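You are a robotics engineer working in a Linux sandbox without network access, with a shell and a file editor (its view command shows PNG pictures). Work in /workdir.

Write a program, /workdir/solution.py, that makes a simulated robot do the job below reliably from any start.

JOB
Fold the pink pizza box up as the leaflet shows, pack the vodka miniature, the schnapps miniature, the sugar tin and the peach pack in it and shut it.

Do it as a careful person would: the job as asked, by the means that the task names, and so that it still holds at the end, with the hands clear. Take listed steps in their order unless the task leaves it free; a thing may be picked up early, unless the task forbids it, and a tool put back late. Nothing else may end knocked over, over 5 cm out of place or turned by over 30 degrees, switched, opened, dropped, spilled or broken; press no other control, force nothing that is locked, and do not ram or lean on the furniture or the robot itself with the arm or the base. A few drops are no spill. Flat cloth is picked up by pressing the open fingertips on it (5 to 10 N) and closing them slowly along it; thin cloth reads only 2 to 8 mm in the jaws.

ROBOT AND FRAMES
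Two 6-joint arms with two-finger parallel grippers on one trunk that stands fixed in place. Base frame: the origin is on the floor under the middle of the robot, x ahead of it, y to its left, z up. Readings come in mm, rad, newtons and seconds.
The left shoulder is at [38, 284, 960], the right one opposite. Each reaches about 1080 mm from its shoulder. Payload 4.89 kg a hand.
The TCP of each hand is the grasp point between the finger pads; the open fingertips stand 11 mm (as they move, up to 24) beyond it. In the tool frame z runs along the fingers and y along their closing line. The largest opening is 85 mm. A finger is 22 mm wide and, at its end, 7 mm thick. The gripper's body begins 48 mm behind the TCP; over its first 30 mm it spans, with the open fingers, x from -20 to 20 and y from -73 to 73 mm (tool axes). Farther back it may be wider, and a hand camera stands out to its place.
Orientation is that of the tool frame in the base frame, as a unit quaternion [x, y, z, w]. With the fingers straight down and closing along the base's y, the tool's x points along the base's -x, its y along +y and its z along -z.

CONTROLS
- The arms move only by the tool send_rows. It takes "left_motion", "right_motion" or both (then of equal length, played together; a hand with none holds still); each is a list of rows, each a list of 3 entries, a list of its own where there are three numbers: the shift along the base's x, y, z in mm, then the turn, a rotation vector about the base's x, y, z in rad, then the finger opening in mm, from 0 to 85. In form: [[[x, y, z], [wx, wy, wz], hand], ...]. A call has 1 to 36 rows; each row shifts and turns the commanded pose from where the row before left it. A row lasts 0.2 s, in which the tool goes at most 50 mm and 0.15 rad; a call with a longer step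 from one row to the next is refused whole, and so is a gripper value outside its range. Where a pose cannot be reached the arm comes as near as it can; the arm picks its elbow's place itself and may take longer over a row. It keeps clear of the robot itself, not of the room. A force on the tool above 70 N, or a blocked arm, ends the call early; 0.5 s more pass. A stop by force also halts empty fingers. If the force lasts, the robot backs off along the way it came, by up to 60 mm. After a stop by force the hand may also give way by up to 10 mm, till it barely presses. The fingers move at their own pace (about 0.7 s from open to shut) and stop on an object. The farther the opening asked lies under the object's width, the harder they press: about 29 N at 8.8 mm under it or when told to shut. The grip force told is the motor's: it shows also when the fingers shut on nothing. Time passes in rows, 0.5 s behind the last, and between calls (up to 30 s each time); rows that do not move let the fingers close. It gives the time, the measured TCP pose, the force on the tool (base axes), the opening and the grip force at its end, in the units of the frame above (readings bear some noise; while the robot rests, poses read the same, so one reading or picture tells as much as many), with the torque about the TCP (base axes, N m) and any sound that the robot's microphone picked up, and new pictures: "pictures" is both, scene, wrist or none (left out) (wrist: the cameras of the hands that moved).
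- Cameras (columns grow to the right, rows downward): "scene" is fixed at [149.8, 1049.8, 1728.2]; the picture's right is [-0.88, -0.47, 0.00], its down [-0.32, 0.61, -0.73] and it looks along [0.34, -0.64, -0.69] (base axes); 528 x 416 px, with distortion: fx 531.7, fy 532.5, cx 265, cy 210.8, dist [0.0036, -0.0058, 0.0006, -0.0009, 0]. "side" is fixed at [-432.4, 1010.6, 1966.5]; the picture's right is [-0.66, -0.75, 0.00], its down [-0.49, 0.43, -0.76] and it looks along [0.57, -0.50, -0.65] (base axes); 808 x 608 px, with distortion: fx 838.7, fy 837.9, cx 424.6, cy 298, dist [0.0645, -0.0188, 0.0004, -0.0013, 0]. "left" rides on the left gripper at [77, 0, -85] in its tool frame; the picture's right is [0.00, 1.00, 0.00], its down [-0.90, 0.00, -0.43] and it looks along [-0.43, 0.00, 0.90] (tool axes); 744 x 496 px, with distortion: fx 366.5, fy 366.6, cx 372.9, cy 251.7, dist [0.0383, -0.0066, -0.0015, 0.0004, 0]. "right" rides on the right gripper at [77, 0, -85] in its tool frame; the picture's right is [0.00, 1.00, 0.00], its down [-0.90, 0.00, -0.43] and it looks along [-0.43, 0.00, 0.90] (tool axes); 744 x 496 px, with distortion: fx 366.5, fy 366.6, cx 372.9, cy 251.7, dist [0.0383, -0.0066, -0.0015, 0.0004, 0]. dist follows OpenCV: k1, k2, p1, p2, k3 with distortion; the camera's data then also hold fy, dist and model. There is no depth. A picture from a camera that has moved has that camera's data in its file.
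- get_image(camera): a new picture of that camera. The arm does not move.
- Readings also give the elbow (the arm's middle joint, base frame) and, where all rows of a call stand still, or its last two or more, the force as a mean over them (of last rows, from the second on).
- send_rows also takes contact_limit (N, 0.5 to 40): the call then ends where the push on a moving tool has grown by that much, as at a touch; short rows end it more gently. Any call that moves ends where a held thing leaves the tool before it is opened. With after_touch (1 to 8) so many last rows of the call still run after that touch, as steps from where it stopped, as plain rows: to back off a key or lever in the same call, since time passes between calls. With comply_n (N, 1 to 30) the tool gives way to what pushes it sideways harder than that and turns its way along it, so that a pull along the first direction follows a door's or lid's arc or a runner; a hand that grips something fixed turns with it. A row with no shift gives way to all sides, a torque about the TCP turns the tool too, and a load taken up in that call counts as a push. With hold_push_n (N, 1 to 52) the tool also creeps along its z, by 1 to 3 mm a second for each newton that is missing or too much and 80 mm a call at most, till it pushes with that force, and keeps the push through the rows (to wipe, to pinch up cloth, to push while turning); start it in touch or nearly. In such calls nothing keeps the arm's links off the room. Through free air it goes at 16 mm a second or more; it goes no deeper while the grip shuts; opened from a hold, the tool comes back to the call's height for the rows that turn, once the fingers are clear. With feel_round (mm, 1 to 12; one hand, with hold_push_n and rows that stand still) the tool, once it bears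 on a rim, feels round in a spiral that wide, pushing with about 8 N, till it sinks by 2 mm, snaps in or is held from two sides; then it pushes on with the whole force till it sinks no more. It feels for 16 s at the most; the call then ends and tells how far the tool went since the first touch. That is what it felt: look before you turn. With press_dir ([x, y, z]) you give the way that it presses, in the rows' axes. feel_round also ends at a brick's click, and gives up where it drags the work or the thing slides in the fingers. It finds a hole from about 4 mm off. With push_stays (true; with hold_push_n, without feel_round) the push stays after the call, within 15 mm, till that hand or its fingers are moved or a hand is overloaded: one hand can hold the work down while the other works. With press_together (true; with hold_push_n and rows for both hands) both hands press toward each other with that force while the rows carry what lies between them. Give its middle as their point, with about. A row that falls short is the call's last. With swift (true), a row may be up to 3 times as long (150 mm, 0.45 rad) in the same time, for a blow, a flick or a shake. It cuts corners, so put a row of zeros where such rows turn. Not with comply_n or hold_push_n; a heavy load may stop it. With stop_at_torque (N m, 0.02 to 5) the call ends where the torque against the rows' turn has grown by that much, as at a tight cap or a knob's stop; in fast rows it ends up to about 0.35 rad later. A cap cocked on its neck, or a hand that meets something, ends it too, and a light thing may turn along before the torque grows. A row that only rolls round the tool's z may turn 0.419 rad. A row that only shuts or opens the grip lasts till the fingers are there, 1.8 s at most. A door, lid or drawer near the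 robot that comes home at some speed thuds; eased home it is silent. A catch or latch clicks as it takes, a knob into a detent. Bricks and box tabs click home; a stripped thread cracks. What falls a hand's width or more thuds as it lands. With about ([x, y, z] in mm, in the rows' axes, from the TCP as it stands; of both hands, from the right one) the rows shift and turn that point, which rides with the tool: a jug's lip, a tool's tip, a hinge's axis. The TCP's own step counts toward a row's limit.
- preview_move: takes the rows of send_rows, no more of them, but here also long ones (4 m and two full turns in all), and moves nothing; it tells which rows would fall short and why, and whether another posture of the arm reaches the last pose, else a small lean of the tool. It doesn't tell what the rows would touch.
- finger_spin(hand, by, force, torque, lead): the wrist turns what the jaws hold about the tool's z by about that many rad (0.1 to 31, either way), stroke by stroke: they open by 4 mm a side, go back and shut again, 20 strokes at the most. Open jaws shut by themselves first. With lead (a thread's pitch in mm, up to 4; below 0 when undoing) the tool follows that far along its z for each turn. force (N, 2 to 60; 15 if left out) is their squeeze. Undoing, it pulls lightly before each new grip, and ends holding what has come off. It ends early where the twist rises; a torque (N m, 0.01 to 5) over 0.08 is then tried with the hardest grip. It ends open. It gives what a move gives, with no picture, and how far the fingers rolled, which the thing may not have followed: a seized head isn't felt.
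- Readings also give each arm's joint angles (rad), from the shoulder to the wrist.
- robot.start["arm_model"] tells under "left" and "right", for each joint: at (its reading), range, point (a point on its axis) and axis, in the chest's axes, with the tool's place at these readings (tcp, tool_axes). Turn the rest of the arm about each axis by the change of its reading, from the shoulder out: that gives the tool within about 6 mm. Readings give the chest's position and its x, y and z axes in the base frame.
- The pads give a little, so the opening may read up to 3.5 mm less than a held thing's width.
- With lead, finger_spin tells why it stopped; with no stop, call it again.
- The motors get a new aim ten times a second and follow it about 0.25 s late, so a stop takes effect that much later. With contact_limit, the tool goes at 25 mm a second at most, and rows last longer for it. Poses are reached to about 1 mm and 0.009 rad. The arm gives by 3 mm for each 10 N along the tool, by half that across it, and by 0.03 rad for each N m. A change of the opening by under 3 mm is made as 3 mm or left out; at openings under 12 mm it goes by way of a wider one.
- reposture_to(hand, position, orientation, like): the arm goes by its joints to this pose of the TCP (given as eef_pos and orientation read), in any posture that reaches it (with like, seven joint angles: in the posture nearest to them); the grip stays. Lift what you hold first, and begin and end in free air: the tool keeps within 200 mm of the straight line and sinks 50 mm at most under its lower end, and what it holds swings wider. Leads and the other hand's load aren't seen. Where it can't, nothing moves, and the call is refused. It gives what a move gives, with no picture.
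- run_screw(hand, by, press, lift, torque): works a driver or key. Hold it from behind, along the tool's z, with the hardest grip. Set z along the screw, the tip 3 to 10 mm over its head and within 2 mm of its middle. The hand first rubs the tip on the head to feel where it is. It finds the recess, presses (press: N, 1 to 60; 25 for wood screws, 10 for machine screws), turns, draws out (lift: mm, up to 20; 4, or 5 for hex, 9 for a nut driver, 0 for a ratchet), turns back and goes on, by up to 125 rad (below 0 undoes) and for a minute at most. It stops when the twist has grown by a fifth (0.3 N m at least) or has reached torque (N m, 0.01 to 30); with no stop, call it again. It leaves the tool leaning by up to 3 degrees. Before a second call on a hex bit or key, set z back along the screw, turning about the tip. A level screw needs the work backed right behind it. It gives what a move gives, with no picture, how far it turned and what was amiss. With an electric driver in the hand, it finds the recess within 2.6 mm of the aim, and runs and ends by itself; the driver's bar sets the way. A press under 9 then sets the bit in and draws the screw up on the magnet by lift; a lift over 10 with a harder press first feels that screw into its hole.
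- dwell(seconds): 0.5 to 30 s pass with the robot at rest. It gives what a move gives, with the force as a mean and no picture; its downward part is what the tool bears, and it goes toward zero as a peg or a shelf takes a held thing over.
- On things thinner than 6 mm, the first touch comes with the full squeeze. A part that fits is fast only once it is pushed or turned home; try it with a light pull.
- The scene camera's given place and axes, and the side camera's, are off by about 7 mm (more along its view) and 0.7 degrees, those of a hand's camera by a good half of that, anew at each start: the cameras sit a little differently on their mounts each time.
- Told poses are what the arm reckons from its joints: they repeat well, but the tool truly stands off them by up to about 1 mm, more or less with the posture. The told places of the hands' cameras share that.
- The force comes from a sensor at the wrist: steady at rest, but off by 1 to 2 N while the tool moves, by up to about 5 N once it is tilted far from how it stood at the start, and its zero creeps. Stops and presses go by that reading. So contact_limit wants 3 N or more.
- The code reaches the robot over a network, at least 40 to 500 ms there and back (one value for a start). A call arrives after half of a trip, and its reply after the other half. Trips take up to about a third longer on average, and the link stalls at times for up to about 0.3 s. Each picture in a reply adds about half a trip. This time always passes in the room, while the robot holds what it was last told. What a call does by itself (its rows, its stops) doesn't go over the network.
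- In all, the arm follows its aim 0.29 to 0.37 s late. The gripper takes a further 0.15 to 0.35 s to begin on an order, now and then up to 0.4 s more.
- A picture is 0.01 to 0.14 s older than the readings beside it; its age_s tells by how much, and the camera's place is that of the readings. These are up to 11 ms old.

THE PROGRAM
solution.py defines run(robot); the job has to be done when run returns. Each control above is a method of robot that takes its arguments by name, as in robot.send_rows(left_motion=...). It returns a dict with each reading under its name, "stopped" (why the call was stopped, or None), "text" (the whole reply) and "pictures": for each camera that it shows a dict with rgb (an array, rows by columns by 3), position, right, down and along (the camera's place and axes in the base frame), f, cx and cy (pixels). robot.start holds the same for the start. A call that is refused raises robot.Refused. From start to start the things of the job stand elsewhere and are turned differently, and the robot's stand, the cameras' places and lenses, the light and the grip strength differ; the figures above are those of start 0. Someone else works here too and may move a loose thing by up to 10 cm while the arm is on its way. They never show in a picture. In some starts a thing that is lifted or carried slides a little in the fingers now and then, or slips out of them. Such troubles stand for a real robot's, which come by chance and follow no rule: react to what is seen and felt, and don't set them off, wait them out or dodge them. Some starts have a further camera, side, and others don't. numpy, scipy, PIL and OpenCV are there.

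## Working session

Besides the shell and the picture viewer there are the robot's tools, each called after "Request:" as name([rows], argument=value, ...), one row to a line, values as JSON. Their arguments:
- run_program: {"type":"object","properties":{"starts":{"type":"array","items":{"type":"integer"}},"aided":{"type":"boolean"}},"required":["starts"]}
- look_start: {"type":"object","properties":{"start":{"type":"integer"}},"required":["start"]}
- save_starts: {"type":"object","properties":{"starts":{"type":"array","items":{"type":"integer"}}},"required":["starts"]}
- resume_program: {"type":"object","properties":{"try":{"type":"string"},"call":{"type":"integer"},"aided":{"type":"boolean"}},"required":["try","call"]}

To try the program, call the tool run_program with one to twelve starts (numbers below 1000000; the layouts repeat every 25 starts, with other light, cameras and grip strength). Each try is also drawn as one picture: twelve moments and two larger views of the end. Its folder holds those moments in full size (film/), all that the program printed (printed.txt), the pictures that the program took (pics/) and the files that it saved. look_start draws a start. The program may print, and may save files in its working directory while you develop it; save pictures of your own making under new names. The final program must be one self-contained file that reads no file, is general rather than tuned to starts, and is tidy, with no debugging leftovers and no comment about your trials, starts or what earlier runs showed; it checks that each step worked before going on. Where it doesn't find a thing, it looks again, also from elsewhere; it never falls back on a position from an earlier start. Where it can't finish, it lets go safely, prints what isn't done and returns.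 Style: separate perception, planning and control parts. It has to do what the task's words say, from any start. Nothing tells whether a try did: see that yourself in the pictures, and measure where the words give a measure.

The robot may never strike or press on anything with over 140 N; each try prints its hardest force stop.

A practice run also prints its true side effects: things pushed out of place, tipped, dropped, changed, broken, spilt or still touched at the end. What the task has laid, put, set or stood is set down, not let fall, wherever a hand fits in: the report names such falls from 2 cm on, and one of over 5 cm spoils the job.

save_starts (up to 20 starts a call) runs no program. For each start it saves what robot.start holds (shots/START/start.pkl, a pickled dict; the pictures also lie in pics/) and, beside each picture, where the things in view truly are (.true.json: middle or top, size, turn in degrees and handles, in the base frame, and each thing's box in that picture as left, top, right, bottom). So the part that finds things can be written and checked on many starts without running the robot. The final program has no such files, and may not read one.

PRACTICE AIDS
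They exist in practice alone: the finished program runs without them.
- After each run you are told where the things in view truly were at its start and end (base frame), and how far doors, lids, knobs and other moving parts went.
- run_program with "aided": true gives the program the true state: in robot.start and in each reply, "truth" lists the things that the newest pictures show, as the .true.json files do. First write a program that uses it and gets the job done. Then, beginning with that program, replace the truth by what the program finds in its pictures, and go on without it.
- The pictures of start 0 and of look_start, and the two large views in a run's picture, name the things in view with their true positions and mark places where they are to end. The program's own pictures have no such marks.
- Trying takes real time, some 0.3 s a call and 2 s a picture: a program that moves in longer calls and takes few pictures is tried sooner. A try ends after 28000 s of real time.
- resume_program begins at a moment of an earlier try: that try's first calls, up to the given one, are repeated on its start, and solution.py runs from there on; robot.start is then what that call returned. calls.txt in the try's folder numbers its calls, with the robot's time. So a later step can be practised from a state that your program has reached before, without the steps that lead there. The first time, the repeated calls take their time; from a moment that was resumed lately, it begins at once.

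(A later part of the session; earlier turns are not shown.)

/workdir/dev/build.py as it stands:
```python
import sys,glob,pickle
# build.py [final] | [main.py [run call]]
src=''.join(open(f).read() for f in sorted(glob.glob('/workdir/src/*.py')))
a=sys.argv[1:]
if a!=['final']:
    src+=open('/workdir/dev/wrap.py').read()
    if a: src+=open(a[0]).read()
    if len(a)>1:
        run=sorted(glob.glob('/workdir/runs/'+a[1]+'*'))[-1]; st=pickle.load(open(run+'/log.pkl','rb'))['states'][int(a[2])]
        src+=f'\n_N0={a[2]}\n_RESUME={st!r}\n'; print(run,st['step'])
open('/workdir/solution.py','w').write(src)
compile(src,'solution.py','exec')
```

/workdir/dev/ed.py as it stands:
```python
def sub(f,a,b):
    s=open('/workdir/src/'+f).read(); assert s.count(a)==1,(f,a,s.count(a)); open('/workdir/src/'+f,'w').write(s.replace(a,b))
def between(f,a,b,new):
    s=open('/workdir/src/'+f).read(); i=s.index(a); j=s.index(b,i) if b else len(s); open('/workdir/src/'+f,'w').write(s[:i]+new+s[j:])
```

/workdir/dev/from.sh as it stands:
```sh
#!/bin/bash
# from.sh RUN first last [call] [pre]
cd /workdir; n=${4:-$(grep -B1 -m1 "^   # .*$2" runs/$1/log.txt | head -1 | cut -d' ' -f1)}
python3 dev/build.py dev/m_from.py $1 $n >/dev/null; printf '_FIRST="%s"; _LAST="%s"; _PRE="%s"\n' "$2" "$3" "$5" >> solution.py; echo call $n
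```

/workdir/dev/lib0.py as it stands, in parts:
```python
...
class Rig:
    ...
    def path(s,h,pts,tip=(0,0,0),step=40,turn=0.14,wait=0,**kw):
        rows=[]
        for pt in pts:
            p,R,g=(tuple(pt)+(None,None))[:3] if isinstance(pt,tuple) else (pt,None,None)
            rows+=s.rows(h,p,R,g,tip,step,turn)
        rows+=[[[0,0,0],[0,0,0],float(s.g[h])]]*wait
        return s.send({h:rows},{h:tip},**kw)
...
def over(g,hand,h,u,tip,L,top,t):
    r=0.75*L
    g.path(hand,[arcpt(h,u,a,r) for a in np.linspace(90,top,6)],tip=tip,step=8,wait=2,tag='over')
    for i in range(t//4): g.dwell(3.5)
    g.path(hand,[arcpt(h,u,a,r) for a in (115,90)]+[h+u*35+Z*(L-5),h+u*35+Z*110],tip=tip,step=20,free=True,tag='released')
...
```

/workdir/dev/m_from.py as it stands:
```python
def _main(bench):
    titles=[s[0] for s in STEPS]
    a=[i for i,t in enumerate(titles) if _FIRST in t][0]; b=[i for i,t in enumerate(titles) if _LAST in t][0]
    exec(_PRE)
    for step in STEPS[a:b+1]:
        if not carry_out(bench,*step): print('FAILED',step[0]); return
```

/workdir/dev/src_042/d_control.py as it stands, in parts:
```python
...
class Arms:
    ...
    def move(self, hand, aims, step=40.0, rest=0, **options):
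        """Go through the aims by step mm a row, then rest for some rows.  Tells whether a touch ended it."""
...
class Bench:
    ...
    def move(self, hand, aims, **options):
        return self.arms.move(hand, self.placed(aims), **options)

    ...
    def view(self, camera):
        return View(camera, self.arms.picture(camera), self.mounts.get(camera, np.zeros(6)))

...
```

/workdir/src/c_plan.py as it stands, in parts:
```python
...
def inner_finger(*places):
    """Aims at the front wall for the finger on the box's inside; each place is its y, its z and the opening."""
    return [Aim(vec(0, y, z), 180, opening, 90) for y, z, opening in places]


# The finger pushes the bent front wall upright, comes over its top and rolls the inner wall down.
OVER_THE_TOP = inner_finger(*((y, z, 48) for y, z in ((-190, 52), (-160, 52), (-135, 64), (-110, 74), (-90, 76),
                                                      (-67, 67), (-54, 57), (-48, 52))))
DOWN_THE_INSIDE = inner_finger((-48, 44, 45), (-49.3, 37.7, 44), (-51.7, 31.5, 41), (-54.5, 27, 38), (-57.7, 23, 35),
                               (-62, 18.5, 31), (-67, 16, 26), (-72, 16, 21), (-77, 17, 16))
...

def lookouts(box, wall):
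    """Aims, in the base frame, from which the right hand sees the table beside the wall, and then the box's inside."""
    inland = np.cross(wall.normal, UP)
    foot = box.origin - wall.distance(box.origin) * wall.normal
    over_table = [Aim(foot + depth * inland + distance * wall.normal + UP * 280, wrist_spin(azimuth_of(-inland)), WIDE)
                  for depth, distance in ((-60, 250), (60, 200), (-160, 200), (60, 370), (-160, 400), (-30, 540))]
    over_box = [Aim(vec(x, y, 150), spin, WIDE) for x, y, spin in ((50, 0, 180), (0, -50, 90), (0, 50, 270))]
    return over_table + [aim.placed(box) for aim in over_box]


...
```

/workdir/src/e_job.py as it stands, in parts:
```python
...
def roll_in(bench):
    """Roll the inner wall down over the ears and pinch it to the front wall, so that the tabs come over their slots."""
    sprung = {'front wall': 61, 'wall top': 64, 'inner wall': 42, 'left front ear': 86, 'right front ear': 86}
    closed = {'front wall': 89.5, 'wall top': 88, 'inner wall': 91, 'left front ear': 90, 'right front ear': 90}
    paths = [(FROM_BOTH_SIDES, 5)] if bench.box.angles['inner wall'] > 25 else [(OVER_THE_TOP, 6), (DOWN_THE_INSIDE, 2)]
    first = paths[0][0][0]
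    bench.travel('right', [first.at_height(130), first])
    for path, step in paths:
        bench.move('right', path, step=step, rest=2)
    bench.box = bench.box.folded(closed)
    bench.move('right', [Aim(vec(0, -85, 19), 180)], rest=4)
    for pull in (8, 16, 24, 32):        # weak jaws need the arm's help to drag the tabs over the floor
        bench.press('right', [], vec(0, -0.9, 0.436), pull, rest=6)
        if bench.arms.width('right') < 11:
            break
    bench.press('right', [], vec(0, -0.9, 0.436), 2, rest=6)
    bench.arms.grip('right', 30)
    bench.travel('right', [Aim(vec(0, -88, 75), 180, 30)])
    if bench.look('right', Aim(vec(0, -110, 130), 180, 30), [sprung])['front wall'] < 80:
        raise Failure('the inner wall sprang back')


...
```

```bash
cd /workdir && diff dev/src_042 src | grep -v "^[0-9]\|^---" | cut -c1-200 | head -90; for s in 25 27 39; do grep "bend_front:[4-9]\|roll_in" runs/042_start$s/log.txt | head -9 | sed -E 's/ [0-9]+s / /; s/<lock_front:[0-9]//; s/err[^]]*\][-+][0-9.]+//' ; echo; done
```

```text
diff dev/src_042/a_model.py src/a_model.py
< SHUT = 177.0            # swing of the lid, up from the table and over, from which on it counts as shut
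> SHUT = 177.5            # swing of the lid, up from the table and over, from which on it counts as shut
<     'vodka miniature': Kind(BOTTLE, (18, 45), 44, -9, (0, 180), vec(-41, 40), 180),
<     'schnapps miniature': Kind(BOTTLE, (-15, 18), 44, -9, (0, 180), vec(-41, -24), 180),
<     'sugar tin': Kind(TIN, (-60, 15), 53, 0, range(0, 360, 15), vec(44, 45), 205),
<     'peach pack': Kind(CARTON, (32, 65), 48, 0, (0, 180), vec(50, -25), 180),
>     'vodka miniature': Kind(BOTTLE, (18, 45), 44, -9, (0, 180), vec(-36, 40), 180),
>     'schnapps miniature': Kind(BOTTLE, (-15, 18), 44, -9, (0, 180), vec(-38.5, -24), 180),
>     'sugar tin': Kind(TIN, (-60, 15), 53, 0, range(0, 360, 15), vec(45, 45), 205),
>     'peach pack': Kind(CARTON, (32, 65), 48, 0, (0, 180), vec(48, -25), 180),
diff dev/src_042/c_plan.py src/c_plan.py
< BOX_LOOKOUT = Aim(vec(0, 0, 150), 180, WIDE)
> BOX_LOOKOUT = Aim(vec(-30, 0, 165), 180, WIDE)
<     """A crease that lies on the table, with a panel of the given length beyond it, and the hand's spin there."""
>     """A crease that lies on the table, with a panel of the given length beyond it, and how the hand stands there."""
>     pitch: float = 0.0
<     def aim(self, angle, inset, opening=WIDE, tilt=3.5):
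>     def within_reach(self, hand, box, wall):
>         """The hand either upright or leaning well: a fingertip that leans only a little rides up over the card's edge."""
>         needed = round(reachable(hand, self.aim(0, -7).placed(box), wall).pitch, 1)
>         return replace(self, pitch=np.sign(needed) * max(abs(needed), 8))
> 
>     def aim(self, angle, inset, opening=WIDE):
<         return Aim(point, self.spin, opening, self.outward).leaning(tilt, self.outward)
>         return Aim(point, self.spin, opening, self.outward, pitch=self.pitch).leaning(3.5, self.outward)
< OVER_THE_TOP = inner_finger((-165, 77, 48), (-130, 79, 48), (-92, 81, 48), (-71, 76, 48), (-55, 67, 48), (-48, 52, 48))
> OVER_THE_TOP = inner_finger(*((y, z, 48) for y, z in ((-190, 52), (-160, 52), (-135, 64), (-110, 74), (-90, 76),
>                                                       (-67, 67), (-54, 57), (-48, 52))))
diff dev/src_042/e_job.py src/e_job.py
<     beside = crease.aim(0, -5)
<     bench.find_box(hand, beside.at_height(CLEAR))
<     crease = replace(crease, point=crease.point + UP * (bench.touch_down(hand, beside, 5) - 0.5))
>     bench.find_box(hand, crease.aim(0, -5).at_height(CLEAR))
>     crease = crease.within_reach(hand, bench.box, bench.arms.wall)
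>     crease = replace(crease, point=crease.point + UP * (bench.touch_down(hand, crease.aim(0, -5), 5) - 0.5))
<     """Lift the front wall and bend its upper half inward, so that it stays within the fingers' reach."""
<     wall, top = Crease(vec(0, -91.5), 270, 103.5, 180), Crease(vec(0, -85.5, 47.5), 270, 54, 180)
>     """Lift the front wall by its far edge, which bends it at its top as well."""
>     wall = Crease(vec(0, -91.5), 270, 103.5, 180)
<     bench.move('right', wall.arc(12, (64, 83), (23, 21), (81, 20)), step=12, rest=3)
<     bench.move('right', [wall.aim(93, 18, 20)] + top.arc(10, (95, 175), 16, 20), step=8, rest=10)
<     bench.move('right', top.arc(4, (150, 95), 16, 20) + wall.arc(5, (90, 55), 20, 20), step=20)
<     bench.box = bench.box.folded({'front wall': 46, 'wall top': 50, 'inner wall': 5})
<     changes = [{'front wall': angle / 2, 'wall top': angle} for angle in range(0, 41, 10)]
<     if bench.look('right', wall.aim(55, 20, 20).at_height(130), changes)['front wall'] < 30:
>     bench.move('right', wall.arc(8, (64, 80), (23, 25), (81, 48)), step=12, rest=5)
>     bench.move('right', wall.arc(4, (70, 35), (20, 0), 48), step=20)
>     bench.box = bench.box.folded({'front wall': 26, 'wall top': 26, 'inner wall': 3})
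>     changes = [{'front wall': angle, 'wall top': angle} for angle in (0, 7, 14)]
>     angles = bench.look('right', wall.aim(55, 20, 20).at_height(130), changes)
>     if angles['front wall'] + angles['wall top'] < 35:
<     if bench.box.angles.get('front wall', 0) < 30:
>     if bench.box.angles.get('front wall', 0) < 20:
<     """Lower the held thing till it bears on the box's floor, and let go."""
>     """Lower the held thing near the box's side till it bears on the floor, move it clear of the lid's wing, and let go."""
<     above = put.shifted(UP * 60)
>     beside = put.shifted(vec(5 * np.sign(put.point[0]), 0))
>     above = beside.shifted(UP * 60)
<         touched = arms.holds('right') and bench.move('right', [put.shifted(-UP * 8)], step=4, contact_limit=limit)
>         touched = arms.holds('right') and bench.move('right', [beside.shifted(-UP * 8)], step=4, contact_limit=limit)
<         if bench.box.local(arms.present('right').point)[2] < put.point[2] + 10:
>         height = bench.fingertips('right')[2]
>         if height < put.point[2] + 10:
>             bench.move('right', [put.at_height(height + 1)], step=2)
122 bend_front:4 R[1.2 -88.4 74.7] p0 g85.2 F[1.5 -3.8 1.6]  RS=87 FW=32 WT=52
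123 bend_front:5 R[0.9 -92.5 83.8] p-0 g20.0 F[-0.8 -1.9 0.3]  LS=86 RS=84 LFE=85 RFE=83 FW=54 WT=54 IW=8
124 bend_front:6 R[0.9 -36.1 55.4] p0 g19.6 F[1.7 0.8 3.3]  LS=87 RS=87 LFE=93 RFE=94 FW=87 WT=80 IW=12
125 bend_front:7 R[0.2 -129.5 69.5] p-0 g20.0 F[0.8 0.5 -0.1]  LFE=84 RFE=84 FW=46 WT=42 IW=2
128 roll_in:6 R[-0.4 -188.8 77.5] p0 g48.0 F[-0.1 0.1 0.1] 
129 roll_in:8 R[0.2 -72.3 53.7] p-0 g49.2 F[0.3 -0.8 3.2]  LFE=95 RFE=95 FW=91 WT=76 IW=9
130 roll_in:8 R[1.1 -84.6 20.6] p0 g20.8/15 F[2.5 -0.9 5.6]  LS=90 RS=90 LFE=90 RFE=90 FW=89 WT=97 IW=62
131 roll_in:10 R[1.1 -85.1 20.7] p0 g20.4/29 F[2.1 -1.8 4.2]  WT=95 IW=65
136 grip:3<roll_in:16 R[-0.2 -93.5 22.7] p0 g30.4 F[0.5 0.4 0.5]  WT=75 IW=104

122 bend_front:4 R[-0.4 -88.3 75.3] p0 g85.1 F[0.7 -2.7 1.5]  LS=86 RS=85 RFE=81 FW=42 IW=13
123 bend_front:5 R[-0.4 -92.9 83.9] p0 g20.0 F[0. -0.2 -1. ]  LS=84 RS=83 LFE=86 RFE=86 FW=70 WT=23 IW=7
124 bend_front:6 R[-0.4 -38.1 56.6] p0 g20.5 F[1.1 -2.3 5.5]  LFE=99 RFE=98 FW=91 WT=57 IW=30
125 bend_front:7 R[-0.4 -129.7 69.1] p-0 g20.0 F[0.5 1.4 0.1]  LFE=82 RFE=82 FW=49 WT=29 IW=13
128 roll_in:6 R[-0.2 -189.2 77.1] p-0 g48.0 F[0.3 0.6 0. ] 
129 roll_in:8 R[-0.4 -70.7 54.5] p0 g49.3 F[-0.6 0.6 4.7]  LS=83 LFE=98 RFE=98 FW=91 WT=55 IW=28
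130 roll_in:8 R[0.4 -85.6 18.4] p0 g16.7/5 F[2.4 0.8 3.1]  LS=88 RS=88 LFE=90 RFE=90 FW=89 WT=61 IW=106
131 roll_in:10 R[0.4 -88.7 18.2] p0 g9.2/25 F[1.3 -7.4 0.8]  FW=90 IW=118
134 grip:3<roll_in:16 R[0.2 -89.6 19.9] p0 g30.4 F[1.2 3. 2.4]  FW=89 WT=52 IW=107

122 bend_front:4 R[-0.6 -88.1 74.3] p1 g85.0 F[-1.3 -3.3 0.5]  FW=29 WT=54
123 bend_front:5 R[-0. -92.7 84.4] p2 g20.6 F[0. -2.1 0.4]  LS=86 RS=85 LFE=83 RFE=83 FW=48 WT=58 IW=9
124 bend_front:6 R[-0.2 -36.9 54.5] p-0 g20.3 F[0.1 0.1 0. ]  LS=85 RS=84 LFE=82 RFE=82 FW=25 WT=30 IW=0
125 bend_front:7 R[-0.1 -129.5 70.3] p4 g20.3 F[0.4 -0.4 1.1] 
143 bend_front:4 R[0.4 -88.8 75.1] p1 g85.0 F[-0.2 -1.5 0.8]  FW=44
144 bend_front:5 R[0.2 -93.6 83.9] p1 g19.9 F[0.3 -1.8 -0.2]  LS=84 RS=83 LFE=84 RFE=84 FW=58 WT=47 IW=5
145 bend_front:6 R[0.6 -38.1 56.4] p0 g19.9 F[-0.6 0. 4.4]  LS=86 RS=86 LFE=90 RFE=90 FW=84 WT=76 IW=14
146 bend_front:7 R[0.4 -130.5 70.4] p4 g19.9 F[0.3 -0.4 0.4]  LFE=83 RFE=83 FW=45 WT=40 IW=3
149 roll_in:6 R[-0. -189.3 77.9] p7 g47.9 F[0.6 -1.1 -0.3] 
```

```bash
cd /workdir && cat dev/mont.py; cat > dev/m_x.py <<'E'
def _main(bench):
    for a in OVER_THE_TOP[1:]+DOWN_THE_INSIDE[:2]:
        bench.move('right',[a],step=6,rest=1); bench.view('right')
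E
python3 dev/build.py dev/m_x.py 046_start32 127
```

```text
import sys,cv2,glob,numpy as np,os
# usage: mont.py run-glob pattern cols width
run=sorted(glob.glob('/workdir/runs/'+sys.argv[1]+'*'))[-1]
fs=[]
for pat in sys.argv[2].split(','):
    if pat.startswith('-'): fs+=sorted(glob.glob(run+'/pics/*.png'))[int(pat):]
    elif '/' in pat: fs+=sorted(glob.glob(run+'/'+pat+'*.png'))
    else: fs+=sorted(glob.glob(run+'/pics/'+pat+'*.png'))
cols=int(sys.argv[3]) if len(sys.argv)>3 else 2; W=int(sys.argv[4]) if len(sys.argv)>4 else 640; Hh=W*2//3
ims=[]
for f in fs:
    im=cv2.imread(f); k=min(W/im.shape[1],Hh/im.shape[0]); im=cv2.resize(im,None,fx=k,fy=k,interpolation=cv2.INTER_AREA if k<1 else cv2.INTER_CUBIC)
    c=np.zeros((Hh,W,3),'u1'); im=im[:Hh,:W]; c[:im.shape[0],:im.shape[1]]=im; cv2.putText(c,os.path.basename(f)[:-4],(4,14),0,0.5,(0,255,255)); ims.append(c)
while len(ims)%cols: ims.append(np.zeros((Hh,W,3),'u1'))
cv2.imwrite('/workdir/dev/m.png',np.vstack([np.hstack(ims[i:i+cols]) for i in range(0,len(ims),cols)]))
/workdir/runs/046_start32 lock_front:5
```

Request:
resume_program(try="046_start32", call=127, aided=true)

```text
start 32: the program ran to its end; ended at 331 s after 18 calls; force stops 0; side effects: kit box is still touched; kit box front is still touched; kit box inner is still touched; picture: runs/047_start32/film.png
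truly, at the start (base frame, mm): pink pizza box middle [685.0, 221.0, 741.0], turned 49.0 degrees; vodka miniature middle [788.0, -283.0, 750.0], turned -34.0 degrees; pink pizza box inside top [684.0, 222.0, 743.0], turned 49.0 degrees; schnapps miniature middle [729.0, -158.0, 750.0], turned -34.0 degrees; sugar tin middle [622.0, -42.0, 750.0], turned 112.0 degrees; peach pack middle [857.0, -162.0, 750.0], turned -56.0 degrees; pink pizza box left back ear middle [515.0, 203.0, 741.0], turned to 0.0 degrees (shut 90.0, open 0.0); pink pizza box left lid wing middle [436.0, 286.0, 741.0], turned to 0.0 degrees (shut 90.0, open 0.0); pink pizza box back wall middle [598.0, 298.0, 741.0], turned to -0.0 degrees (shut 90.0, open 0.0); pink pizza box lid middle [515.0, 371.0, 741.0], turned to 0.0 degrees (shut 90.0, open 0.0); pink pizza box left side middle [602.0, 126.0, 741.0], turned to 0.0 degrees (shut 90.0, open 0.0); pink pizza box lid flap middle [435.0, 442.0, 741.0], turned to 0.0 degrees (shut 90.0, open 0.0); pink pizza box right back ear middle [682.0, 392.0, 741.0], turned to 0.0 degrees (shut 90.0, open 0.0); pink pizza box right lid wing middle [590.0, 460.0, 741.0], turned to 0.0 degrees (shut 90.0, open 0.0); pink pizza box left front ear middle [690.0, 48.0, 741.0], turned to -0.0 degrees (shut 90.0, open 0.0); pink pizza box right side middle [769.0, 315.0, 741.0], turned to 0.0 degrees (shut 90.0, open 0.0)
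truly, at the end (base frame, mm): pink pizza box middle [684.0, 221.0, 741.0], turned 48.0 degrees; vodka miniature middle [788.0, -283.0, 750.0], turned -34.0 degrees; pink pizza box inside top [683.0, 222.0, 743.0], turned 48.0 degrees; schnapps miniature middle [729.0, -158.0, 750.0], turned -34.0 degrees; sugar tin middle [622.0, -42.0, 750.0], turned 112.0 degrees; pink pizza box inner wall middle [729.0, 180.0, 798.0], turned to 11.9 degrees (shut 90.0, open 0.0); pink pizza box wall top middle [749.0, 162.0, 792.0], turned to 66.5 degrees (shut 90.0, open 0.0); pink pizza box front wall middle [752.0, 160.0, 766.0], turned to 91.0 degrees (shut 90.0, open 0.0); pink pizza box back wall middle [598.0, 299.0, 742.0], turned to 0.0 degrees (shut 90.0, open 0.0); pink pizza box right front ear middle [796.0, 220.0, 769.0], turned to 98.8 degrees (shut 90.0, open 0.0); pink pizza box left front ear middle [696.0, 109.0, 769.0], turned to 98.8 degrees (shut 90.0, open 0.0); pink pizza box left side middle [614.0, 144.0, 766.0], turned to 84.7 degrees (shut 90.0, open 0.0); pink pizza box right side middle [754.0, 298.0, 766.0], turned to 84.7 degrees (shut 90.0, open 0.0); pink pizza box left back ear middle [523.0, 213.0, 765.0], turned to -21.5 degrees (shut 90.0, open 0.0); pink pizza box right back ear middle [674.0, 380.0, 765.0], turned to -16.1 degrees (shut 90.0, open 0.0); pink pizza box lid middle [515.0, 373.0, 742.0], turned to -0.0 degrees (shut 90.0, open 0.0)
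truly, parts that move: pink pizza box left back ear turns from 90 (shut) to 0 (open) degrees: 0 at the start, -21.5 to 0 on the way, -21.5 at the end; pink pizza box left lid wing turns from 90 (shut) to 0 (open) degrees: 0 at the start, 0 to 0 on the way, 0 at the end; pink pizza box back wall turns from 90 (shut) to 0 (open) degrees: -0 at the start, -0 to -0 on the way, 0 at the end; pink pizza box lid turns from 90 (shut) to 0 (open) degrees: 0 at the start, 0 to 0 on the way, -0 at the end; pink pizza box left side turns from 90 (shut) to 0 (open) degrees: 0 at the start, 0 to 89.2 on the way, 84.7 at the end; pink pizza box lid flap turns from 90 (shut) to 0 (open) degrees: 0 at the start, 0 to 0 on the way, 0 at the end; pink pizza box right back ear turns from 90 (shut) to 0 (open) degrees: 0 at the start, -16.1 to 0 on the way, -16.1 at the end; pink pizza box right lid wing turns from 90 (shut) to 0 (open) degrees: 0 at the start, 0 to 0 on the way, 0 at the end
calls 145 cpu 0
```

```bash
cd /workdir && grep -v PIC runs/047_start32/log.txt | cut -c1-150; ls runs/047_start32/pics; python3 - <<'E'
import glob,cv2,numpy as np
f=sorted(glob.glob('/workdir/runs/047_start32/pics/*right.png'))
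im=[cv2.imread(x)[180:480,200:560] for x in f][:9]
while len(im)<9: im.append(im[0]*0)
cv2.imwrite('/workdir/dev/m.png',np.vstack([np.hstack(im[i:i+3]) for i in (0,3,6)]))
E
```

```text
128 315s _main:2 R[0.3 -184.2 52.9] p3 g48.4 F[0.1 -2.1 0.8] err[0.9 0.5 0.2]-0.3 LS=86 RS=85 LFE=83 RFE=82 LBE=-22 RBE=-16 FW=33 WT=40 IW=5 vodk[-306
130 318s _main:2 R[0.3 -159. 64.5] p3 g48.4 F[0.1 -1.9 0.1] err[0.9 0.5 0.2]-0.3 LS=86 LFE=84 RFE=82 FW=50 WT=42
132 320s _main:2 R[0.6 -133.5 74.3] p2 g48.4 F[0. -1.8 0.2] err[0.9 0.5 0.2]-0.3 LS=85 RS=83 LFE=86 RFE=85 FW=67 WT=43
134 322s _main:2 R[-0.2 -113.8 77.1] p1 g48.4 F[0.8 -1.7 0.3] err[0.9 0.5 0.2]-0.3 LFE=88 RFE=88 FW=81
136 324s _main:2 R[0. -90.5 68.7] p-0 g49.1 F[-0.4 -1.5 2.5] err[0.9 0.5 0.2]-0.3 LFE=94 RFE=95 FW=91 WT=49 IW=7
138 326s _main:2 R[0.1 -78.1 59. ] p-0 g50.0 F[-0.8 -1.8 2.8] err[0.9 0.5 0.2]-0.3 RS=84 LFE=98 RFE=97 WT=58 IW=10
140 327s _main:2 R[0.3 -71.7 53.8] p-0 g50.8 F[0.4 -3.1 2. ] err[0.9 0.5 0.2]-0.3 WT=60
142 329s _main:2 R[0.8 -71.7 50.5] p-0 g47.5/5 F[-2.8 -5. 10.3] err[0.9 0.5 0.2]-0.3 RFE=98 WT=64 IW=12
144 331s _main:2 R[0.8 -72.1 49.9] p0 g46.8/6 F[-2.8 -3.6 18.9] err[0.9 0.5 0.2]-0.3 LFE=99 RFE=99 WT=66
164_right.json
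164_right.png
166_right.json
166_right.png
168_right.json
168_right.png
170_right.json
170_right.png
172_right.json
172_right.png
174_right.json
174_right.png
176_right.json
176_right.png
178_right.json
178_right.png
180_right.json
180_right.png
```

View /workdir/dev/m.png

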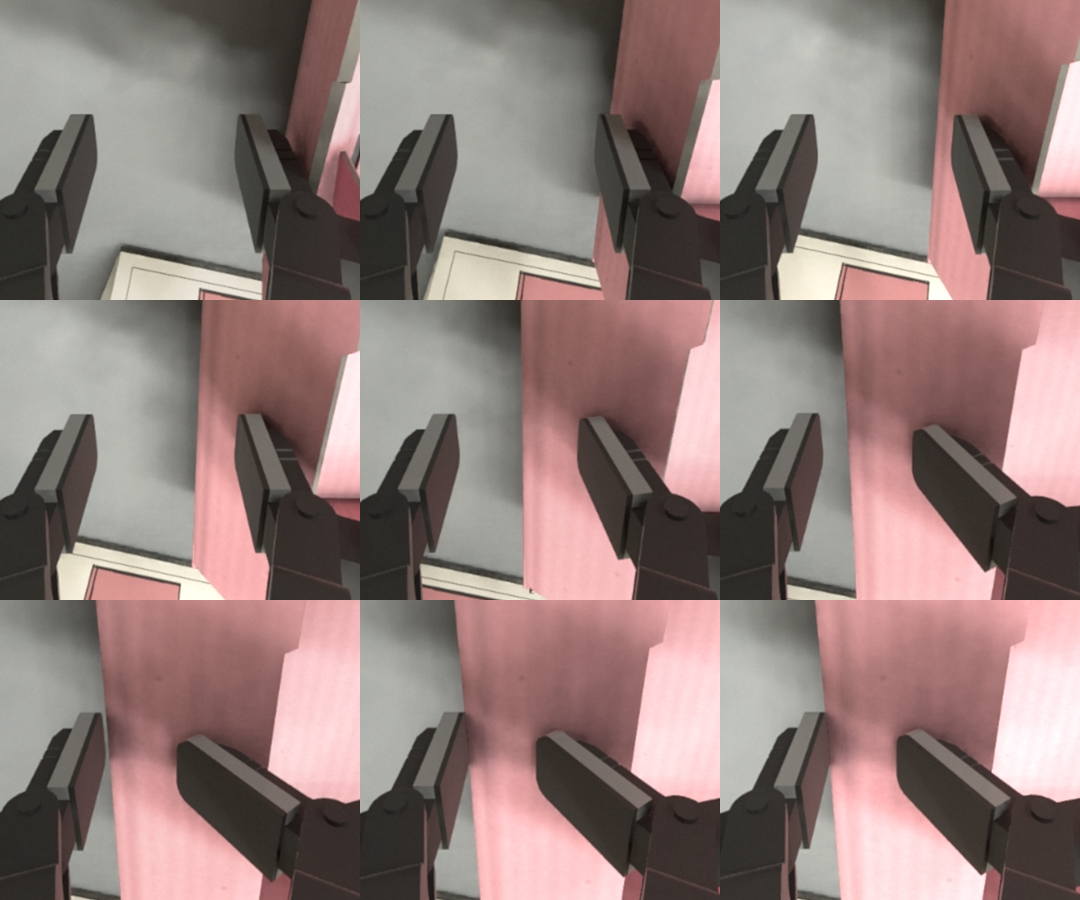

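```bash
cd /workdir && python3 - <<'E'
import sys; sys.path.insert(0,'dev')
from ed import *
between('c_plan.py','# The finger pushes the bent front wall upright','def lookouts','''# Shut fingers, which cannot curl, push the front wall upright and bend its top over close to the crease.
OVER_THE_TOP = inner_finger((-205, 40, 0), (-175, 48, 0), (-150, 60, 0), (-120, 66, 0), (-86, 65, 0), (-76, 55, 0), (-66, 43, 0))
# They open on the inner wall's end, so that one finger backs the front wall while the other rolls the inner wall down.
ASTRIDE = inner_finger((-54, 56, 0), *((-48, 56, opening) for opening in (12, 12, 12, *range(12, 49, 3), 48, 48)), (-48, 50, 48))
DOWN_THE_INSIDE = inner_finger((-48, 44, 45), (-49.3, 37.7, 44), (-51.7, 31.5, 41), (-54.5, 27, 38), (-57.7, 23, 35),
                               (-62, 18.5, 31), (-67, 16, 26), (-72, 16, 21), (-77, 17, 16))
# If the inner wall has been down before and has sprung back, the jaws close on the two walls.
FROM_BOTH_SIDES = inner_finger((-48, 28, 85), (-8, 28, 85), *((y, 17, y + 93) for y in range(-11, -78, -3)))


''')
sub('e_job.py','[(OVER_THE_TOP, 6), (DOWN_THE_INSIDE, 2)]','[(OVER_THE_TOP, 6), (ASTRIDE, 3), (DOWN_THE_INSIDE, 2)]')
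sub('e_job.py',"bench.move('right', path, step=step, rest=2)","bench.move('right', path, step=step, rest=4)")
E
cat > dev/lk.sh <<'E'
#!/bin/bash
grep "bend_front:[4-9]\|roll_in\|lock_front:[7-9]\|lock_front:1[0-9]\|heard\|Error\|Failure" /workdir/runs/$1/log.txt | head -${2:-24} | sed -E 's/ [0-9]+s / /; s/<lock_front:[0-9]//; s/err[^]]*\][-+][0-9.]+//' | cut -c1-160
E
chmod +x dev/lk.sh; dev/from.sh 042_start32 lock lock
```

```text
call 108
```

Request:
resume_program(try="042_start32", call=108, aided=true)

```text
start 32: the program ran to its end; ended at 362 s after 35 calls; force stops 0; side effects: none; picture: runs/048_start32/film.png
truly, at the start (base frame, mm): pink pizza box middle [685.0, 221.0, 741.0], turned 49.0 degrees; vodka miniature middle [788.0, -283.0, 750.0], turned -34.0 degrees; pink pizza box inside top [684.0, 222.0, 743.0], turned 49.0 degrees; schnapps miniature middle [729.0, -158.0, 750.0], turned -34.0 degrees; sugar tin middle [622.0, -42.0, 750.0], turned 112.0 degrees; peach pack middle [857.0, -162.0, 750.0], turned -56.0 degrees; pink pizza box left back ear middle [515.0, 203.0, 741.0], turned to 0.0 degrees (shut 90.0, open 0.0); pink pizza box left lid wing middle [436.0, 286.0, 741.0], turned to 0.0 degrees (shut 90.0, open 0.0); pink pizza box back wall middle [598.0, 298.0, 741.0], turned to -0.0 degrees (shut 90.0, open 0.0); pink pizza box lid middle [515.0, 371.0, 741.0], turned to 0.0 degrees (shut 90.0, open 0.0); pink pizza box left side middle [602.0, 126.0, 741.0], turned to 0.0 degrees (shut 90.0, open 0.0); pink pizza box lid flap middle [435.0, 442.0, 741.0], turned to 0.0 degrees (shut 90.0, open 0.0); pink pizza box right back ear middle [682.0, 392.0, 741.0], turned to 0.0 degrees (shut 90.0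, open 0.0); pink pizza box right lid wing middle [590.0, 460.0, 741.0], turned to 0.0 degrees (shut 90.0, open 0.0); pink pizza box left front ear middle [690.0, 48.0, 741.0], turned to -0.0 degrees (shut 90.0, open 0.0); pink pizza box right side middle [769.0, 315.0, 741.0], turned to 0.0 degrees (shut 90.0, open 0.0)
truly, at the end (base frame, mm): pink pizza box middle [683.0, 220.0, 741.0], turned 48.0 degrees; vodka miniature middle [788.0, -283.0, 750.0], turned -34.0 degrees; pink pizza box inside top [682.0, 221.0, 743.0], turned 48.0 degrees; schnapps miniature middle [729.0, -158.0, 750.0], turned -34.0 degrees; sugar tin middle [622.0, -42.0, 750.0], turned 112.0 degrees; peach pack middle [857.0, -162.0, 750.0], turned -56.0 degrees; pink pizza box lid flap middle [436.0, 444.0, 741.0], turned to 0.0 degrees (shut 90.0, open 0.0); pink pizza box right lid wing middle [590.0, 461.0, 742.0], turned to 0.0 degrees (shut 90.0, open 0.0); pink pizza box lid middle [515.0, 373.0, 741.0], turned to -0.0 degrees (shut 90.0, open 0.0); pink pizza box left side middle [615.0, 145.0, 766.0], turned to 90.1 degrees (shut 90.0, open 0.0); pink pizza box left lid wing middle [435.0, 289.0, 742.0], turned to 0.0 degrees (shut 90.0, open 0.0); pink pizza box left back ear middle [524.0, 214.0, 766.0], turned to -21.5 degrees (shut 90.0, open 0.0); pink pizza box left front ear middle [701.0, 107.0, 766.0], turned to 89.6 degrees (shut 90.0, open 0.0); pink pizza box right back ear middle [672.0, 378.0, 766.0], turned to -16.1 degrees (shut 90.0, open 0.0); pink pizza box back wall middle [597.0, 298.0, 741.0], turned to 0.0 degrees (shut 90.0, open 0.0)
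truly, parts that move: pink pizza box left back ear turns from 90 (shut) to 0 (open) degrees: 0 at the start, -21.5 to 0 on the way, -21.5 at the end; pink pizza box left lid wing turns from 90 (shut) to 0 (open) degrees: 0 at the start, 0 to 0 on the way, 0 at the end; pink pizza box back wall turns from 90 (shut) to 0 (open) degrees: -0 at the start, -0 to -0 on the way, 0 at the end; pink pizza box lid turns from 90 (shut) to 0 (open) degrees: 0 at the start, 0 to 0 on the way, -0 at the end; pink pizza box left side turns from 90 (shut) to 0 (open) degrees: 0 at the start, 0 to 90.2 on the way, 90.1 at the end; pink pizza box lid flap turns from 90 (shut) to 0 (open) degrees: 0 at the start, 0 to 0 on the way, 0 at the end; pink pizza box right back ear turns from 90 (shut) to 0 (open) degrees: 0 at the start, -16.1 to 0 on the way, -16.1 at the end; pink pizza box right lid wing turns from 90 (shut) to 0 (open) degrees: 0 at the start, 0 to 0 on the way, 0 at the end
calls 143 cpu 1
```

```bash
cd /workdir && dev/lk.sh 048_start32; dev/from.sh 042_start27 lock lock
```

```text
122 bend_front:4 R[-0.2 -88.5 75.5] p1 g85.1 F[-0.5 -3.7 2.4]  LS=88 RS=87 FW=35 WT=47
123 bend_front:5 R[-0.2 -82.1 80.3] p1 g48.8 F[0.6 -2.3 0.4]  LS=86 RS=85 LFE=84 RFE=83 FW=50 WT=56 IW=10
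124 bend_front:6 R[0.1 -152.1 61.9] p4 g48.8 F[0.7 0.6 -0.5]  LFE=83 RFE=82 FW=23 WT=28 IW=1
127 roll_in:6 R[0.1 -205.2 40.5] p5 g0.0 F[-0.3 0. 0. ] 
128 roll_in:8 R[0.5 -67.6 52. ] p0 g0.0 F[0.4 -5.9 14.8]  LS=88 RS=88 LFE=98 RFE=99 FW=91 WT=81 IW=14
129 roll_in:8 R[-0.5 -71.1 52. ] p-0 g48.1 F[-1. 1. 2.8]  LFE=89 RFE=89 FW=86 WT=87 IW=9
130 roll_in:8 R[-0.8 -71.4 49.3] p0 g43.6 F[-0.6 0.5 3.8] ['stopped in row 5 (right hand): the held thing left the tool; the commanded pose is now the measured 
131 roll_in:8 R[0.5 -83.2 18.3] p0 g20.9/22 F[0.8 3.5 5.1]  LS=90 RS=90 LFE=90 RFE=90 FW=89 WT=93 IW=67
132 roll_in:10 R[0.6 -84.1 18.5] p0 g19.3/33 F[2.5 1.4 1.6]  WT=87 IW=77
135 grip:3<roll_in:16 R[0.2 -89. 21.2] p0 g30.4 F[0.2 0.4 0.1]  WT=76 IW=102
136 roll_in:17 R[-0.2 -87.8 74.4] p0 g30.4 F[0.5 0.5 -0.2]  WT=77 IW=102
139 lock_front:7 R[-0.5 -85.8 80.3] p0 g0.0 F[0.2 0.3 0. ] 
140 lock_front:8 R[0.3 -86.4 55.6] p0 g0.0 F[0.6 0.1 0. ]  WT=78
141 press:2<press:1 R[0.9 -85.9 52.6] p0 g0.0 F[-7.7 2.8 25. ] ['heard: click, click']  WT=90 IW=89
call 108
```

Request:
resume_program(try="042_start27", call=108, aided=true)

```text
start 27: the program ran to its end; ended at 493 s after 87 calls; force stops 0; side effects: none; picture: runs/049_start27/film.png
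truly, at the start (base frame, mm): pink pizza box middle [730.0, 126.0, 741.0], turned 23.0 degrees; vodka miniature middle [959.0, -20.0, 750.0], turned 129.0 degrees; pink pizza box inside top [729.0, 127.0, 743.0], turned 23.0 degrees; schnapps miniature middle [770.0, -223.0, 750.0], turned 35.0 degrees; sugar tin middle [981.0, -220.0, 750.0], turned -5.0 degrees; peach pack middle [878.0, -170.0, 750.0], turned 7.0 degrees; pink pizza box left back ear middle [569.0, 183.0, 741.0], turned to 0.0 degrees (shut 90.0, open 0.0); pink pizza box left side middle [614.0, 77.0, 741.0], turned to 0.0 degrees (shut 90.0, open 0.0); pink pizza box left lid wing middle [533.0, 293.0, 741.0], turned to 0.0 degrees (shut 90.0, open 0.0); pink pizza box back wall middle [685.0, 233.0, 741.0], turned to -0.0 degrees (shut 90.0, open 0.0); pink pizza box lid middle [641.0, 335.0, 741.0], turned to 0.0 degrees (shut 90.0, open 0.0); pink pizza box left front ear middle [660.0, -32.0, 741.0], turned to -0.0 degrees (shut 90.0, open 0.0); pink pizza box inner wall middle [797.0, -32.0, 741.0], turned to 0.0 degrees (shut 90.0, open 0.0); pink pizza box wall top middle [786.0, -7.0, 741.0], turned to -0.0 degrees (shut 90.0, open 0.0); pink pizza box front wall middle [775.0, 19.0, 741.0], turned to -0.0 degrees (shut 90.0, open 0.0); pink pizza box lid flap middle [600.0, 433.0, 741.0], turned to 0.0 degrees (shut 90.0, open 0.0)
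truly, at the end (base frame, mm): pink pizza box middle [731.0, 128.0, 742.0], turned 23.0 degrees; vodka miniature middle [959.0, -20.0, 750.0], turned 129.0 degrees; pink pizza box inside top [731.0, 129.0, 743.0], turned 23.0 degrees; schnapps miniature middle [770.0, -223.0, 750.0], turned 35.0 degrees; sugar tin middle [981.0, -220.0, 750.0], turned -5.0 degrees; peach pack middle [878.0, -170.0, 750.0], turned 7.0 degrees; pink pizza box lid flap middle [603.0, 436.0, 742.0], turned to 0.0 degrees (shut 90.0, open 0.0); pink pizza box left front ear middle [698.0, 14.0, 769.0], turned to 81.8 degrees (shut 90.0, open 0.0); pink pizza box left side middle [636.0, 88.0, 766.0], turned to 84.6 degrees (shut 90.0, open 0.0); pink pizza box left lid wing middle [536.0, 296.0, 742.0], turned to 0.0 degrees (shut 90.0, open 0.0); pink pizza box inner wall middle [785.0, -2.0, 803.0], turned to 0.2 degrees (shut 90.0, open 0.0); pink pizza box left back ear middle [585.0, 191.0, 765.0], turned to -13.8 degrees (shut 90.0, open 0.0); pink pizza box wall top middle [781.0, 9.0, 778.0], turned to 21.7 degrees (shut 90.0, open 0.0); pink pizza box lid middle [644.0, 338.0, 741.0], turned to 0.0 degrees (shut 90.0, open 0.0); pink pizza box front wall middle [774.0, 26.0, 758.0], turned to 43.0 degrees (shut 90.0, open 0.0)
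truly, parts that move: pink pizza box left back ear turns from 90 (shut) to 0 (open) degrees: 0 at the start, -30.9 to 0 on the way, -13.8 at the end; pink pizza box left side turns from 90 (shut) to 0 (open) degrees: 0 at the start, 0 to 147.5 on the way, 84.6 at the end; pink pizza box left lid wing turns from 90 (shut) to 0 (open) degrees: 0 at the start, 0 to 0 on the way, 0 at the end; pink pizza box back wall turns from 90 (shut) to 0 (open) degrees: -0 at the start, -0 to -0 on the way, -0 at the end; pink pizza box lid turns from 90 (shut) to 0 (open) degrees: 0 at the start, 0 to 0 on the way, 0 at the end; pink pizza box left front ear turns from 90 (shut) to 0 (open) degrees: -0 at the start, -30.9 to 138.8 on the way, 81.8 at the end; pink pizza box inner wall turns from 90 (shut) to 0 (open) degrees: 0 at the start, -8.3 to 16 on the way, 0.2 at the end; pink pizza box wall top turns from 90 (shut) to 0 (open) degrees: -0 at the start, -0 to 90.2 on the way, 21.7 at the end
Trying to lock the front wall: the inner wall sprang back.
Trying to lock the front wall: the tabs did not click.
Trying to lock the front wall: the tabs did not click.
Trying to lock the front wall: the tabs did not click.
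FAILED lock the front wall
calls 195 cpu 3
```

```bash
cd /workdir && dev/lk.sh 049_start27
```

```text
122 bend_front:4 R[-0.1 -89.1 75.2] p-0 g85.1 F[0.2 -3.3 2.3]  RS=86 FW=38 WT=39
123 bend_front:5 R[-0.1 -82.3 80.1] p0 g48.4 F[-0.9 -1.8 0.5]  LS=84 RS=83 LFE=85 RFE=85 FW=64 WT=30 IW=9
124 bend_front:6 R[0. -152.4 61. ] p0 g48.4 F[0.9 1.3 -0.3]  LFE=82 RFE=81 FW=30 WT=17 IW=4
127 roll_in:6 R[0.2 -205.5 39.9] p-0 g0.0 F[0.6 0.4 0.7] 
128 roll_in:8 R[0.8 -73.1 54.4] p0 g0.0 F[-6.4 -17.2 22.9]  LS=77 RS=78 LFE=130 RFE=137 FW=98 WT=62 IW=8
129 roll_in:8 R[-0.2 -70.2 54.5] p0 g49.5/3 F[-0.2 3.6 7.9]  LS=79 RS=79 LFE=126 RFE=126 FW=94 WT=63 IW=12
130 roll_in:8 R[1.5 -84.1 28.5] p0 g32.8/24 F[-0.6 0.7 3.3] ['stopped in row 28 (right hand): the held thing left the tool; the commanded pose is now the measur
131 roll_in:8 R[1.5 -84.3 28.2] p0 g33.2/25 F[-4. 1.8 20.7]  WT=81 IW=7
132 roll_in:10 R[1.7 -84.4 28.4] p0 g32.8/24 F[-0.7 0.5 2.6] ['stopped in row 4 (right hand): the held thing left the tool; the commanded pose is now the measur
133 roll_in:10 R[1.7 -84.9 28.2] p0 g32.8/24 F[0. 1.6 15.5]  LS=87 RS=87 WT=82 IW=7
139 grip:3<roll_in:16 R[-0.2 -190.2 69.7] p-0 g30.8 F[0.8 1.1 -0.4] 
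140 roll_in:17 R[-0.1 -87.5 73.9] p-0 g29.9 F[0.3 -0.2 0.6]  LS=86 RS=86 LFE=89 RFE=89 FW=82 WT=59
152 roll_in:6 R[0.9 -91.4 29. ] p0 g85.1 F[-0.2 0.8 1.1]  LFE=84 RFE=84 FW=48 WT=59 IW=5
153 roll_in:8 R[1.6 -86.5 30.8] p1 g18.0/8 F[-7.7 -2.9 26.9]  LS=85 RS=85 LFE=89 RFE=89 FW=87 WT=6 IW=-3
154 roll_in:8 R[1.6 -86.5 30.8] p1 g18.0/7 F[-7.6 -2.8 26.5] 
155 roll_in:10 R[1.3 -90.2 30.7] p1 g3.3/37 F[-4.5 -10.6 25. ]  LFE=99 RFE=99 FW=91 WT=1 IW=-6
158 grip:3<roll_in:16 R[1.2 -92.6 31.4] p0 g29.9 F[0.2 -0.1 -1. ]  LFE=87 RFE=87 FW=71 WT=20 IW=-0
159 roll_in:17 R[-0. -89.1 74.4] p0 g29.9 F[0.3 -0.5 -0.2]  FW=73 WT=23
162 lock_front:7 R[-0.1 -86.5 80. ] p0 g0.0 F[0.4 0.6 -0.2] 
163 lock_front:8 R[0. -85.6 55.9] p-0 g0.0 F[0.7 1.1 0.1] 
175 lock_front:7 R[-0.2 -86.2 80.7] p-0 g0.0 F[0.7 0.9 0. ] 
176 lock_front:8 R[0.3 -86.5 55.9] p-0 g0.0 F[-0.4 0.7 0.3] 
188 lock_front:7 R[0. -86. 80.4] p0 g0.0 F[0.4 0.3 -0.1] 
189 lock_front:8 R[-0.2 -86. 55.8] p0 g0.0 F[0.7 1. 0.1] 
```

```bash
cd /workdir && python3 - <<'E'
import sys; sys.path.insert(0,'dev')
from ed import *
between('c_plan.py','# Shut fingers, which cannot curl','# If the inner wall has been down','''# Shut fingers, which cannot curl, push the front wall upright and bend its top over.  They come
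# straight down, so as not to wedge the wall in between the sides.
OVER_THE_TOP = inner_finger(*((y, z, 0) for y, z in ((-205, 40), (-175, 48), (-150, 62), (-120, 80), (-95, 88),
                                                     (-77, 89), (-67, 82), (-63, 74), (-61, 55))))
# They open on the inner wall's end, so that one finger backs the front wall while the other rolls the inner wall down.
ASTRIDE = inner_finger(*((-55, 55, opening) for opening in (12, 12, 12, *range(12, 55, 3), 54, 54)), (-55, 48, 54))
DOWN_THE_INSIDE = inner_finger((-51, 43, 48), (-49.3, 37.7, 44), (-51.7, 31.5, 41), (-54.5, 27, 38), (-57.7, 23, 35),
                               (-62, 18.5, 31), (-67, 16, 26), (-72, 16, 21), (-77, 17, 16))
''')
E
cat > dev/m_x.py <<'E'
def _main(bench):
    bench.move('right',OVER_THE_TOP[:4],step=6,rest=1); bench.view('right')
    for a in OVER_THE_TOP[4:]:
        bench.move('right',[a],step=6,rest=1); bench.view('right')
    bench.move('right',ASTRIDE,step=3,rest=1); bench.view('right')
    bench.move('right',DOWN_THE_INSIDE[:3],step=2,rest=1); bench.view('right')
    bench.move('right',DOWN_THE_INSIDE[3:],step=2,rest=1); bench.view('right')
E
python3 dev/build.py dev/m_x.py 049_start27 127; sed -n 2p runs/049_start27/log.txt | cut -c80-200
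```

```text
/workdir/runs/049_start27 lock_front:5
. -0.8 -0.4]+0.2 LS=87 RS=87 LFE=82 RFE=81 LBE=-14 RBE=-13 vodk[157. -224. 10.]y196t0 schn[-96. -338. 10.]y102t0 suga[100
```

Request:
resume_program(try="049_start27", call=127, aided=true)

```text
start 27: the program ran to its end; ended at 337 s after 18 calls; force stops 0; side effects: kit box is still touched; kit box front is still touched; kit box inner is still touched; picture: runs/050_start27/film.png
truly, at the start (base frame, mm): pink pizza box middle [730.0, 126.0, 741.0], turned 23.0 degrees; vodka miniature middle [959.0, -20.0, 750.0], turned 129.0 degrees; pink pizza box inside top [729.0, 127.0, 743.0], turned 23.0 degrees; schnapps miniature middle [770.0, -223.0, 750.0], turned 35.0 degrees; sugar tin middle [981.0, -220.0, 750.0], turned -5.0 degrees; peach pack middle [878.0, -170.0, 750.0], turned 7.0 degrees; pink pizza box left back ear middle [569.0, 183.0, 741.0], turned to 0.0 degrees (shut 90.0, open 0.0); pink pizza box left side middle [614.0, 77.0, 741.0], turned to 0.0 degrees (shut 90.0, open 0.0); pink pizza box left lid wing middle [533.0, 293.0, 741.0], turned to 0.0 degrees (shut 90.0, open 0.0); pink pizza box back wall middle [685.0, 233.0, 741.0], turned to -0.0 degrees (shut 90.0, open 0.0); pink pizza box lid middle [641.0, 335.0, 741.0], turned to 0.0 degrees (shut 90.0, open 0.0); pink pizza box left front ear middle [660.0, -32.0, 741.0], turned to -0.0 degrees (shut 90.0, open 0.0); pink pizza box inner wall middle [797.0, -32.0, 741.0], turned to 0.0 degrees (shut 90.0, open 0.0); pink pizza box wall top middle [786.0, -7.0, 741.0], turned to -0.0 degrees (shut 90.0, open 0.0); pink pizza box front wall middle [775.0, 19.0, 741.0], turned to -0.0 degrees (shut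 90.0, open 0.0); pink pizza box lid flap middle [600.0, 433.0, 741.0], turned to 0.0 degrees (shut 90.0, open 0.0)
truly, at the end (base frame, mm): pink pizza box middle [729.0, 127.0, 741.0], turned 23.0 degrees; vodka miniature middle [959.0, -20.0, 750.0], turned 129.0 degrees; pink pizza box inside top [728.0, 128.0, 743.0], turned 23.0 degrees; schnapps miniature middle [770.0, -223.0, 750.0], turned 35.0 degrees; sugar tin middle [981.0, -220.0, 750.0], turned -5.0 degrees; peach pack middle [878.0, -170.0, 750.0], turned 7.0 degrees; pink pizza box wall top middle [763.0, 45.0, 790.0], turned to 96.3 degrees (shut 90.0, open 0.0); pink pizza box inner wall middle [758.0, 56.0, 767.0], turned to 63.0 degrees (shut 90.0, open 0.0); pink pizza box front wall middle [764.0, 42.0, 766.0], turned to 88.7 degrees (shut 90.0, open 0.0); pink pizza box back wall middle [684.0, 234.0, 741.0], turned to 0.0 degrees (shut 90.0, open 0.0); pink pizza box right front ear middle [829.0, 73.0, 766.0], turned to 89.5 degrees (shut 90.0, open 0.0); pink pizza box left side middle [635.0, 88.0, 766.0], turned to 90.1 degrees (shut 90.0, open 0.0); pink pizza box right side middle [822.0, 166.0, 766.0], turned to 90.2 degrees (shut 90.0, open 0.0); pink pizza box right back ear middle [784.0, 275.0, 766.0], turned to -13.2 degrees (shut 90.0, open 0.0); pink pizza box lid middle [641.0, 337.0, 742.0], turned to -0.0 degrees (shut 90.0, open 0.0); pink pizza box left lid wing middle [533.0, 295.0, 742.0], turned to 0.0 degrees (shut 90.0, open 0.0)
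truly, parts that move: pink pizza box left back ear turns from 90 (shut) to 0 (open) degrees: 0 at the start, 0 to 0 on the way, 0 at the end; pink pizza box left side turns from 90 (shut) to 0 (open) degrees: 0 at the start, 0 to 90.1 on the way, 90.1 at the end; pink pizza box left lid wing turns from 90 (shut) to 0 (open) degrees: 0 at the start, 0 to 0 on the way, 0 at the end; pink pizza box back wall turns from 90 (shut) to 0 (open) degrees: -0 at the start, -0 to -0 on the way, 0 at the end; pink pizza box lid turns from 90 (shut) to 0 (open) degrees: 0 at the start, 0 to 0 on the way, -0 at the end; pink pizza box left front ear turns from 90 (shut) to 0 (open) degrees: -0 at the start, -0 to 97.6 on the way, 89.5 at the end; pink pizza box inner wall turns from 90 (shut) to 0 (open) degrees: 0 at the start, 0 to 63 on the way, 63 at the end; pink pizza box wall top turns from 90 (shut) to 0 (open) degrees: -0 at the start, -0 to 98 on the way, 96.3 at the end
calls 145 cpu 0
```

```bash
cd /workdir && grep -v PIC runs/050_start27/log.txt | sed -E 's/ [0-9]+s / /; s/err[^]]*\][-+][0-9.]+//' | cut -c1-130; cat > dev/nine.py <<'E'
import glob,cv2,sys,numpy as np
f=sorted(glob.glob(f'/workdir/runs/{sys.argv[1]}/pics/*right.png'))
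im=[cv2.resize(cv2.imread(x)[100:480,144:600],(360,300)) for x in f][-9:]
while len(im)<9: im.append(im[0]*0)
cv2.imwrite('/workdir/dev/m.png',np.vstack([np.hstack(im[i:i+3]) for i in (0,3,6)]))
E
python3 dev/nine.py 050_start27
```

```text
128 _main:1 R[0.4 -120.8 79.9] p0 g0.0 F[1.1 -1.2 0.5]  LS=83 RS=82 LFE=85 RFE=85 RBE=-13 FW=66 WT=24 IW=6 vodk[156. -225. 10.]y19
130 _main:3 R[0.5 -95.7 88.2] p0 g0.0 F[1.2 -1. -0.6]  LFE=88 RFE=88 FW=80
132 _main:3 R[0.4 -77.5 88.7] p0 g0.0 F[0.2 -1.3 -0.1]  LFE=92 RFE=92 FW=90
134 _main:3 R[0.4 -67.9 82.1] p0 g0.0 F[1.6 -1.8 1.5]  LFE=94 RFE=94 FW=91 WT=33 IW=10
136 _main:3 R[0.5 -62.9 75.7] p0 g0.0 F[-0.9 0.2 5.2]  LFE=95 RFE=96 WT=41 IW=14
138 _main:3 R[0.6 -60.1 57.5] p0 g0.0 F[-0.5 2.2 6.1]  LS=85 RS=85 LFE=98 RFE=98 FW=90 WT=67 IW=15
140 _main:4 R[0.5 -80.8 50. ] p0 g54.8 F[-0.6 1.9 4. ]  LS=88 RS=88 WT=80 IW=13
142 _main:5 R[0.8 -73.4 35.1] p0 g40.5/3 F[0.2 -2.5 7.8]  LS=90 RS=90 LFE=91 RFE=91 WT=98 IW=17
144 _main:6 R[1.4 -83.9 19.6] p0 g20.5/21 F[-1.5 3. 6.3]  LFE=90 RFE=90 FW=89 WT=96 IW=63
```

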